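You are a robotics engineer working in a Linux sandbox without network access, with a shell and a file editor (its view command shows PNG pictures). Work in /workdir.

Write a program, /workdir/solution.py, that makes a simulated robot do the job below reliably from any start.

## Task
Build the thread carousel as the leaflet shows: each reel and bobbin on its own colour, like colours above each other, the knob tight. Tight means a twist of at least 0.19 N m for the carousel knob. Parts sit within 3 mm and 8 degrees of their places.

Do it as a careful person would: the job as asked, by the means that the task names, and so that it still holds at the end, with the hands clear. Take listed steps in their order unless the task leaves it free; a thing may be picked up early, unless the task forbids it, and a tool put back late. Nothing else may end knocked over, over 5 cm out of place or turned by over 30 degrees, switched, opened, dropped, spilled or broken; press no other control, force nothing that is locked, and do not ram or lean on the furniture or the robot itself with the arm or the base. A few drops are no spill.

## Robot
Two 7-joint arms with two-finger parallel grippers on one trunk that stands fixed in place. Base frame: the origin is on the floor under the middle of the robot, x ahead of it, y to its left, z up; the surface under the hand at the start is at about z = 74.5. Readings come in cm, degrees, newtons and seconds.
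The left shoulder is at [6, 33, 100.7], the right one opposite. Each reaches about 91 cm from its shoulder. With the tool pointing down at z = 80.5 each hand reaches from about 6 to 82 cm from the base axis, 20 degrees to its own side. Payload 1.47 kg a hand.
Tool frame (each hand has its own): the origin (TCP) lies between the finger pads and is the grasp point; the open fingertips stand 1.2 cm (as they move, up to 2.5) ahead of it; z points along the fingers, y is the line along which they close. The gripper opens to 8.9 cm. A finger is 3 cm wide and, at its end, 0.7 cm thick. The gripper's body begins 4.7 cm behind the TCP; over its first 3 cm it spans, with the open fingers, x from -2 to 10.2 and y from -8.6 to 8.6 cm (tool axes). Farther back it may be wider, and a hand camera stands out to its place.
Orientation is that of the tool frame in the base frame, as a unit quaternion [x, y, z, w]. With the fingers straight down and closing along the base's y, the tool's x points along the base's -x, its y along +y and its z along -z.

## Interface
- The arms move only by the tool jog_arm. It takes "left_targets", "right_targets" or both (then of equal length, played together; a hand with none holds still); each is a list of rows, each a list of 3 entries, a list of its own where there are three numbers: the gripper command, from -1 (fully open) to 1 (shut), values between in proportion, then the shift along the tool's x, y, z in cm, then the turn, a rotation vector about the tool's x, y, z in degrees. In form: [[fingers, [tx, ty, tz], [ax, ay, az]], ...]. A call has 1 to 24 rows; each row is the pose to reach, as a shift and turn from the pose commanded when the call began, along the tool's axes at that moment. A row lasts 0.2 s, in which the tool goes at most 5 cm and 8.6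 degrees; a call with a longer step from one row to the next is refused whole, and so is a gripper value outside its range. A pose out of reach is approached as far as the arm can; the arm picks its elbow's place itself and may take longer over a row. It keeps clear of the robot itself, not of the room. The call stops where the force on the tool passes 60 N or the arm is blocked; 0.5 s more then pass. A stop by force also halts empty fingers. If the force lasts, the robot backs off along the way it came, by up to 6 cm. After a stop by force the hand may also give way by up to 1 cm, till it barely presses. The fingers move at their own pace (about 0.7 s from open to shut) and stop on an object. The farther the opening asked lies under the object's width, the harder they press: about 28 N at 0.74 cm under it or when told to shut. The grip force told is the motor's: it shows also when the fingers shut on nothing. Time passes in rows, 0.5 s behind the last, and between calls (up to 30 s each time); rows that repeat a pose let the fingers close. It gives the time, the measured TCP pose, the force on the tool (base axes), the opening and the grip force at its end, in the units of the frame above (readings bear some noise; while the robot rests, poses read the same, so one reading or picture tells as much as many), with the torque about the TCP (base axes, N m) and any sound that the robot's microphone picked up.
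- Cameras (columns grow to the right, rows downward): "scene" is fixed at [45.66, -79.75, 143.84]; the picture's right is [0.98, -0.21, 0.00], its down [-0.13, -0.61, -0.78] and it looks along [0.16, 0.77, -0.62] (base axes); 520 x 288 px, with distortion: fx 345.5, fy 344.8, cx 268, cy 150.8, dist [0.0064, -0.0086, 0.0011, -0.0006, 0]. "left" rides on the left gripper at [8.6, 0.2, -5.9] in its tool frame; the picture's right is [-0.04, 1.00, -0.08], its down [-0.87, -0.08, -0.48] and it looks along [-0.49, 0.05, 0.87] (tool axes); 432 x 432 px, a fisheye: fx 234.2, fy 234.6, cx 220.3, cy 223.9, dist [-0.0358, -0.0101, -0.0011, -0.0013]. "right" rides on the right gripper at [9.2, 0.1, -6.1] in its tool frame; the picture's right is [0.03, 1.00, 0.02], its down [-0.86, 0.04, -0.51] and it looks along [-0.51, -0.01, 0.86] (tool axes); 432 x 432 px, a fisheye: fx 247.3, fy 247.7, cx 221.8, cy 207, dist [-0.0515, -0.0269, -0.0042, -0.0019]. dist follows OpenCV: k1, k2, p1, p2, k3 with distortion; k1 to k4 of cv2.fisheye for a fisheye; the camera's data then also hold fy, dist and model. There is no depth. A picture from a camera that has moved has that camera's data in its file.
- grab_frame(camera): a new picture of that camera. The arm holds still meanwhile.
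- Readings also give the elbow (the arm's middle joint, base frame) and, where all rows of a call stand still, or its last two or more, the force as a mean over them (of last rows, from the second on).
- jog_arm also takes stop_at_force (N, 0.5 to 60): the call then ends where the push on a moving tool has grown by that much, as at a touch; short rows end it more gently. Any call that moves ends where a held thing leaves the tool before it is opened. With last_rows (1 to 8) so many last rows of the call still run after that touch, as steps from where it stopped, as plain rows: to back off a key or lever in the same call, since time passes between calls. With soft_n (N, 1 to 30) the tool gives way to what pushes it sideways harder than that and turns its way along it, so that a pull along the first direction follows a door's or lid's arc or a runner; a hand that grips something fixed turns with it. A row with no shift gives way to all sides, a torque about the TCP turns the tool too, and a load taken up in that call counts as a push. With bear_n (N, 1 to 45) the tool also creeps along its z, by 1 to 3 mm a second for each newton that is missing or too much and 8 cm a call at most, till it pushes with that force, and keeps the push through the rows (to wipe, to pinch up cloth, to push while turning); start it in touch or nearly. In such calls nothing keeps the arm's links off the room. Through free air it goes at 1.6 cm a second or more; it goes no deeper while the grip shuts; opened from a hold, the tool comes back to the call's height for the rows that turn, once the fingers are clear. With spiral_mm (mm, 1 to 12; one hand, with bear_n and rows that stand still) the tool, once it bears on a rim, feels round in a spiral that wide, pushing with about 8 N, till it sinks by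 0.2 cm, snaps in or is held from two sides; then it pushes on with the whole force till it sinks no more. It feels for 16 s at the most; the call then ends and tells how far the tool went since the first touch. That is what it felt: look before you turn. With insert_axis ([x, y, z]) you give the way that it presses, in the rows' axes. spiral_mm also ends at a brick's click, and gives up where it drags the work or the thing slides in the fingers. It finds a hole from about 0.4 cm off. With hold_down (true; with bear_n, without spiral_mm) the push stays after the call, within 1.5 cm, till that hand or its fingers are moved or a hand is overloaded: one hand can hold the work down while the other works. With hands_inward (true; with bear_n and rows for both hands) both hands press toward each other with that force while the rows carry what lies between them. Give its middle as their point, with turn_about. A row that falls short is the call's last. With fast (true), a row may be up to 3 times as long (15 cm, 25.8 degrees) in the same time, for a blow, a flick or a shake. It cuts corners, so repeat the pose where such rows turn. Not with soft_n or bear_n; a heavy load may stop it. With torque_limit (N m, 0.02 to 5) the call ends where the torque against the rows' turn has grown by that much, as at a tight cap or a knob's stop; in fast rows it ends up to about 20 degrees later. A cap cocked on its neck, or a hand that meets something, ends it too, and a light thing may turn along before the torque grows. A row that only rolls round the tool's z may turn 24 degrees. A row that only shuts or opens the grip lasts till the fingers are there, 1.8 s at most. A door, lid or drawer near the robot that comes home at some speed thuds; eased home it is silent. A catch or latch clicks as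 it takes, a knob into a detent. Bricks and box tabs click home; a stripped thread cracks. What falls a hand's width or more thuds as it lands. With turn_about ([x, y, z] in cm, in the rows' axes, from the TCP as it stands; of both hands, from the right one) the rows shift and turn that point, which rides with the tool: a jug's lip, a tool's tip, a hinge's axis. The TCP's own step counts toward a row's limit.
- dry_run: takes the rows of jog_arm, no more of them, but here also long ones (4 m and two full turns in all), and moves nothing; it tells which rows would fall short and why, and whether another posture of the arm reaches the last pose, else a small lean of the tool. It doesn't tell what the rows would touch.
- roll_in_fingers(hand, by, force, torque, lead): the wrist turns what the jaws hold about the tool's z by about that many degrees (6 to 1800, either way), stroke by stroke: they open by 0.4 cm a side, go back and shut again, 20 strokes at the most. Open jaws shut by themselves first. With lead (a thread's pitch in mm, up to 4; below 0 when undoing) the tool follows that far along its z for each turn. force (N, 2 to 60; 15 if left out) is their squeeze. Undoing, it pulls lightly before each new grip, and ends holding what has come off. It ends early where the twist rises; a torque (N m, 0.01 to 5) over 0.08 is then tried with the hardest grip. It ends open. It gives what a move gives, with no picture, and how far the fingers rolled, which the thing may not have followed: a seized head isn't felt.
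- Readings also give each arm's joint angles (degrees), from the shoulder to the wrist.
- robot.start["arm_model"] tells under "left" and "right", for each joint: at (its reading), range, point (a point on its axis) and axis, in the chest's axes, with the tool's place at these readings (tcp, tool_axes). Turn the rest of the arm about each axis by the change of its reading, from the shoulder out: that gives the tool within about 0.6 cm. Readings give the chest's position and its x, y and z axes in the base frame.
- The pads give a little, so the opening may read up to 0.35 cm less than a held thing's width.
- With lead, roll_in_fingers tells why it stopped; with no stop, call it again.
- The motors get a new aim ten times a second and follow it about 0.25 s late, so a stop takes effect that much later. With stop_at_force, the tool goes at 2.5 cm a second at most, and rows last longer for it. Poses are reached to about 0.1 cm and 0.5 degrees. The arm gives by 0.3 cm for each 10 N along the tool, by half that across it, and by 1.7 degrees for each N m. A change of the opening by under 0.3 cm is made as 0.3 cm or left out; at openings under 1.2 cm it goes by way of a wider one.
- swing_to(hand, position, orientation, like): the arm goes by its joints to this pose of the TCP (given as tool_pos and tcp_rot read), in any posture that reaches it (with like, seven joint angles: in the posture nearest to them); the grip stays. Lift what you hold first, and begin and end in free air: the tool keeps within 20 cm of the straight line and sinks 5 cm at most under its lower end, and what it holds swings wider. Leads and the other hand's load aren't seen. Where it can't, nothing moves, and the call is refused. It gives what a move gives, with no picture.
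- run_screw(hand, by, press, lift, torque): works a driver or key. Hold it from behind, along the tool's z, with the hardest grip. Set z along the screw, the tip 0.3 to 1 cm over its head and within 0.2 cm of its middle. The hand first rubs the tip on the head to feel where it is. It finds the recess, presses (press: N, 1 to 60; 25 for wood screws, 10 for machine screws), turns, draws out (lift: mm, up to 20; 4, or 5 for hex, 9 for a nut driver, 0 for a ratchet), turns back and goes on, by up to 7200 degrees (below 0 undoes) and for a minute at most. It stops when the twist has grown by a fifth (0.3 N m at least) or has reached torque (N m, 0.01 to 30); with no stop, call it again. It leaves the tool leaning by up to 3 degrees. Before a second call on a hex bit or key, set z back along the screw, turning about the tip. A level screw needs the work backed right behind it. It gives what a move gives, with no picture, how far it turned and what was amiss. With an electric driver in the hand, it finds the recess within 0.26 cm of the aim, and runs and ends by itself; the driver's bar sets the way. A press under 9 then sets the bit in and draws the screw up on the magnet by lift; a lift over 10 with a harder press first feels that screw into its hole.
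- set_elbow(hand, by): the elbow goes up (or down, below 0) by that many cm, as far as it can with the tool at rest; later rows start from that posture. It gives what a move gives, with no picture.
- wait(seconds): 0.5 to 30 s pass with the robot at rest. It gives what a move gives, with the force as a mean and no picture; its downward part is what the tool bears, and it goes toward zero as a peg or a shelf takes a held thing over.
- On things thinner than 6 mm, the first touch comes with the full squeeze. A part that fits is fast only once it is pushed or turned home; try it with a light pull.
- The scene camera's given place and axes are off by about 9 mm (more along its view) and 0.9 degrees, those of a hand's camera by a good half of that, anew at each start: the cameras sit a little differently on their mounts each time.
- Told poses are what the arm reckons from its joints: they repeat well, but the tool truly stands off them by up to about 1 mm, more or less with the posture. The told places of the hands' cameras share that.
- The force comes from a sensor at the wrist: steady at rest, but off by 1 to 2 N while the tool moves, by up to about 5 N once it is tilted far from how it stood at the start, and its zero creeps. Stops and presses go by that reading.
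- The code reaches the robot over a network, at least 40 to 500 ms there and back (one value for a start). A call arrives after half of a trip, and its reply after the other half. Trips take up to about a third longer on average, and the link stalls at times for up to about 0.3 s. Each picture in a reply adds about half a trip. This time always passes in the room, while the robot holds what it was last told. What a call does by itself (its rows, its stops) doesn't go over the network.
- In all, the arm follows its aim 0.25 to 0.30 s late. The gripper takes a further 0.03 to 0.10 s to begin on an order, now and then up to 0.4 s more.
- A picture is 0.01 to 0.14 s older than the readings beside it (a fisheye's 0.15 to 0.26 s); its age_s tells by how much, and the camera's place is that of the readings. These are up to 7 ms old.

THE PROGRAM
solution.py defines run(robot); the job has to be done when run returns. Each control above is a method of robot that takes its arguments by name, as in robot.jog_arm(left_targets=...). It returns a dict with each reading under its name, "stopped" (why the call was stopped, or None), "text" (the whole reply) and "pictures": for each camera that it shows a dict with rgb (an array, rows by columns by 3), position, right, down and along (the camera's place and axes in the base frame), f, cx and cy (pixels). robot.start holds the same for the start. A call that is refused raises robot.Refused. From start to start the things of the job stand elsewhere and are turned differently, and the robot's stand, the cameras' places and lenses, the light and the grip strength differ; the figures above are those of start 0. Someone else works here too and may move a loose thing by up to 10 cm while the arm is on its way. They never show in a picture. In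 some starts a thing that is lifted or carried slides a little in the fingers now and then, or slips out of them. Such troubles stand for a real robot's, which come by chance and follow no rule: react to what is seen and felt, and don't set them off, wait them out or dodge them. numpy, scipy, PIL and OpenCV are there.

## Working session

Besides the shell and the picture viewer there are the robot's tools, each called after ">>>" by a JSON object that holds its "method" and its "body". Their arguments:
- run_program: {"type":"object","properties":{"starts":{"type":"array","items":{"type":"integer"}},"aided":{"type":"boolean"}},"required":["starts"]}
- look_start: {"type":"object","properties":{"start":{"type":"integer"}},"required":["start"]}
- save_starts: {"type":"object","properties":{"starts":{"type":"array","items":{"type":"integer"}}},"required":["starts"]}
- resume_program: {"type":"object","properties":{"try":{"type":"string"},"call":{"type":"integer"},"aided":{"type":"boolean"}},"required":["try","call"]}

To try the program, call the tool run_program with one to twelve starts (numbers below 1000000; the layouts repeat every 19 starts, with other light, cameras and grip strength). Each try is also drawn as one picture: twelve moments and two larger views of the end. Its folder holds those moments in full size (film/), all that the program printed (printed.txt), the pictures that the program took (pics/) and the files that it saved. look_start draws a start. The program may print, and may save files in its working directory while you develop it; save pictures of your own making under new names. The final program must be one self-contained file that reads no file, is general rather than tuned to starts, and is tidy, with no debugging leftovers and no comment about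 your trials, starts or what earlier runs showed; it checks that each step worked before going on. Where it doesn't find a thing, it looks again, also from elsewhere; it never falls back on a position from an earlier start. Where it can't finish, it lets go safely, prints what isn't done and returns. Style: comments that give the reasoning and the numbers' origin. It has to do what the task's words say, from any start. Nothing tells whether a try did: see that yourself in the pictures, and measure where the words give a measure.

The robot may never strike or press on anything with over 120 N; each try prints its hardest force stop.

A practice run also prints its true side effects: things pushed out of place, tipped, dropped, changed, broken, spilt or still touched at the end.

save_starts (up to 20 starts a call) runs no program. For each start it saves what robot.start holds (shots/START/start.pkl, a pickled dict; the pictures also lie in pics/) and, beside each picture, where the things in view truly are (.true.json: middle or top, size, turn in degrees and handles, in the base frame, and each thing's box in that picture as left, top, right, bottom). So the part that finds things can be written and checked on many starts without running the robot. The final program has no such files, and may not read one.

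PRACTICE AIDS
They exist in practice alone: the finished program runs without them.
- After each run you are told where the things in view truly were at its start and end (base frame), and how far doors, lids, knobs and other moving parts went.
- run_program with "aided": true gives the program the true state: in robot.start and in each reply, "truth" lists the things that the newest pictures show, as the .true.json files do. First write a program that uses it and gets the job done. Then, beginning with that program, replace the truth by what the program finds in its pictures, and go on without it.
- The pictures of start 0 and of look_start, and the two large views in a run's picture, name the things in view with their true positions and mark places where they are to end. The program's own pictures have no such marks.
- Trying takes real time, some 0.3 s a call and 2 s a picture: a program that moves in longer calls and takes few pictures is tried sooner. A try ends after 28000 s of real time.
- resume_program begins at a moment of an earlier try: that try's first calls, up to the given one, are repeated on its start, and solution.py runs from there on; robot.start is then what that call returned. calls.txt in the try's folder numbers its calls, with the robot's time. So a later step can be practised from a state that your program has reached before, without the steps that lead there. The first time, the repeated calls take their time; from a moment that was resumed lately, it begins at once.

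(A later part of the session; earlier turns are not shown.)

View /workdir/dev/o.png

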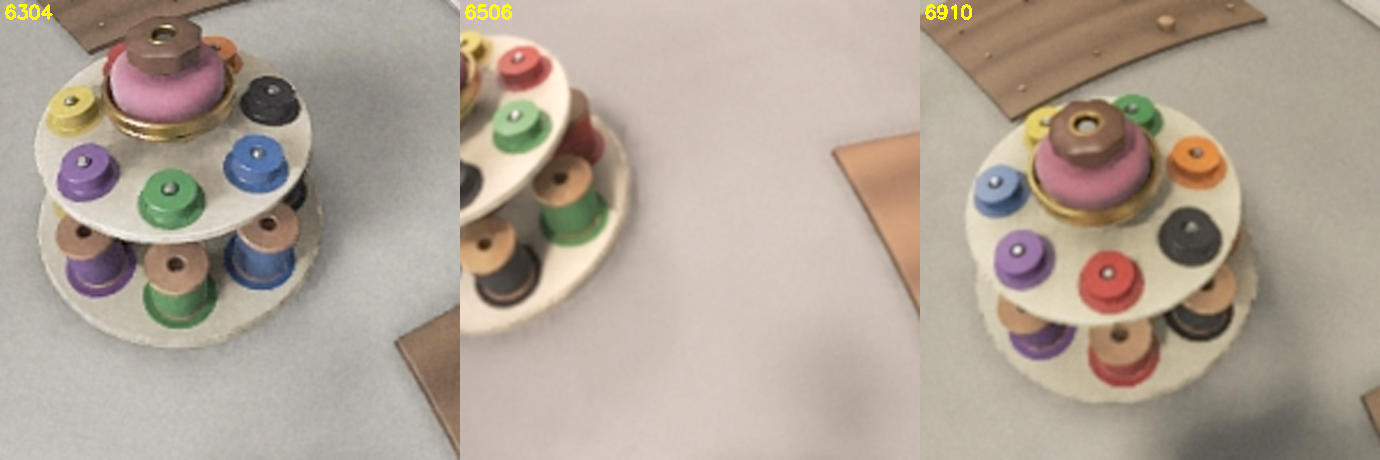

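```bash
cd /workdir && python - <<'E'
import cv2,glob
f=sorted(glob.glob('runs/039_start6506/pics/*.png'),key=lambda f:int(f.split('/')[-1].split('_')[0]))[-1]
cv2.imwrite('dev/o.png',cv2.resize(cv2.imread(f)[0:200,20:220],(500,500),interpolation=cv2.INTER_CUBIC))
E
```

```text
(no output)
```

View /workdir/dev/o.png

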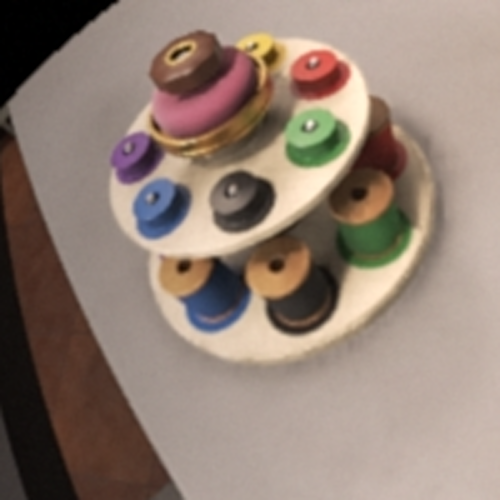

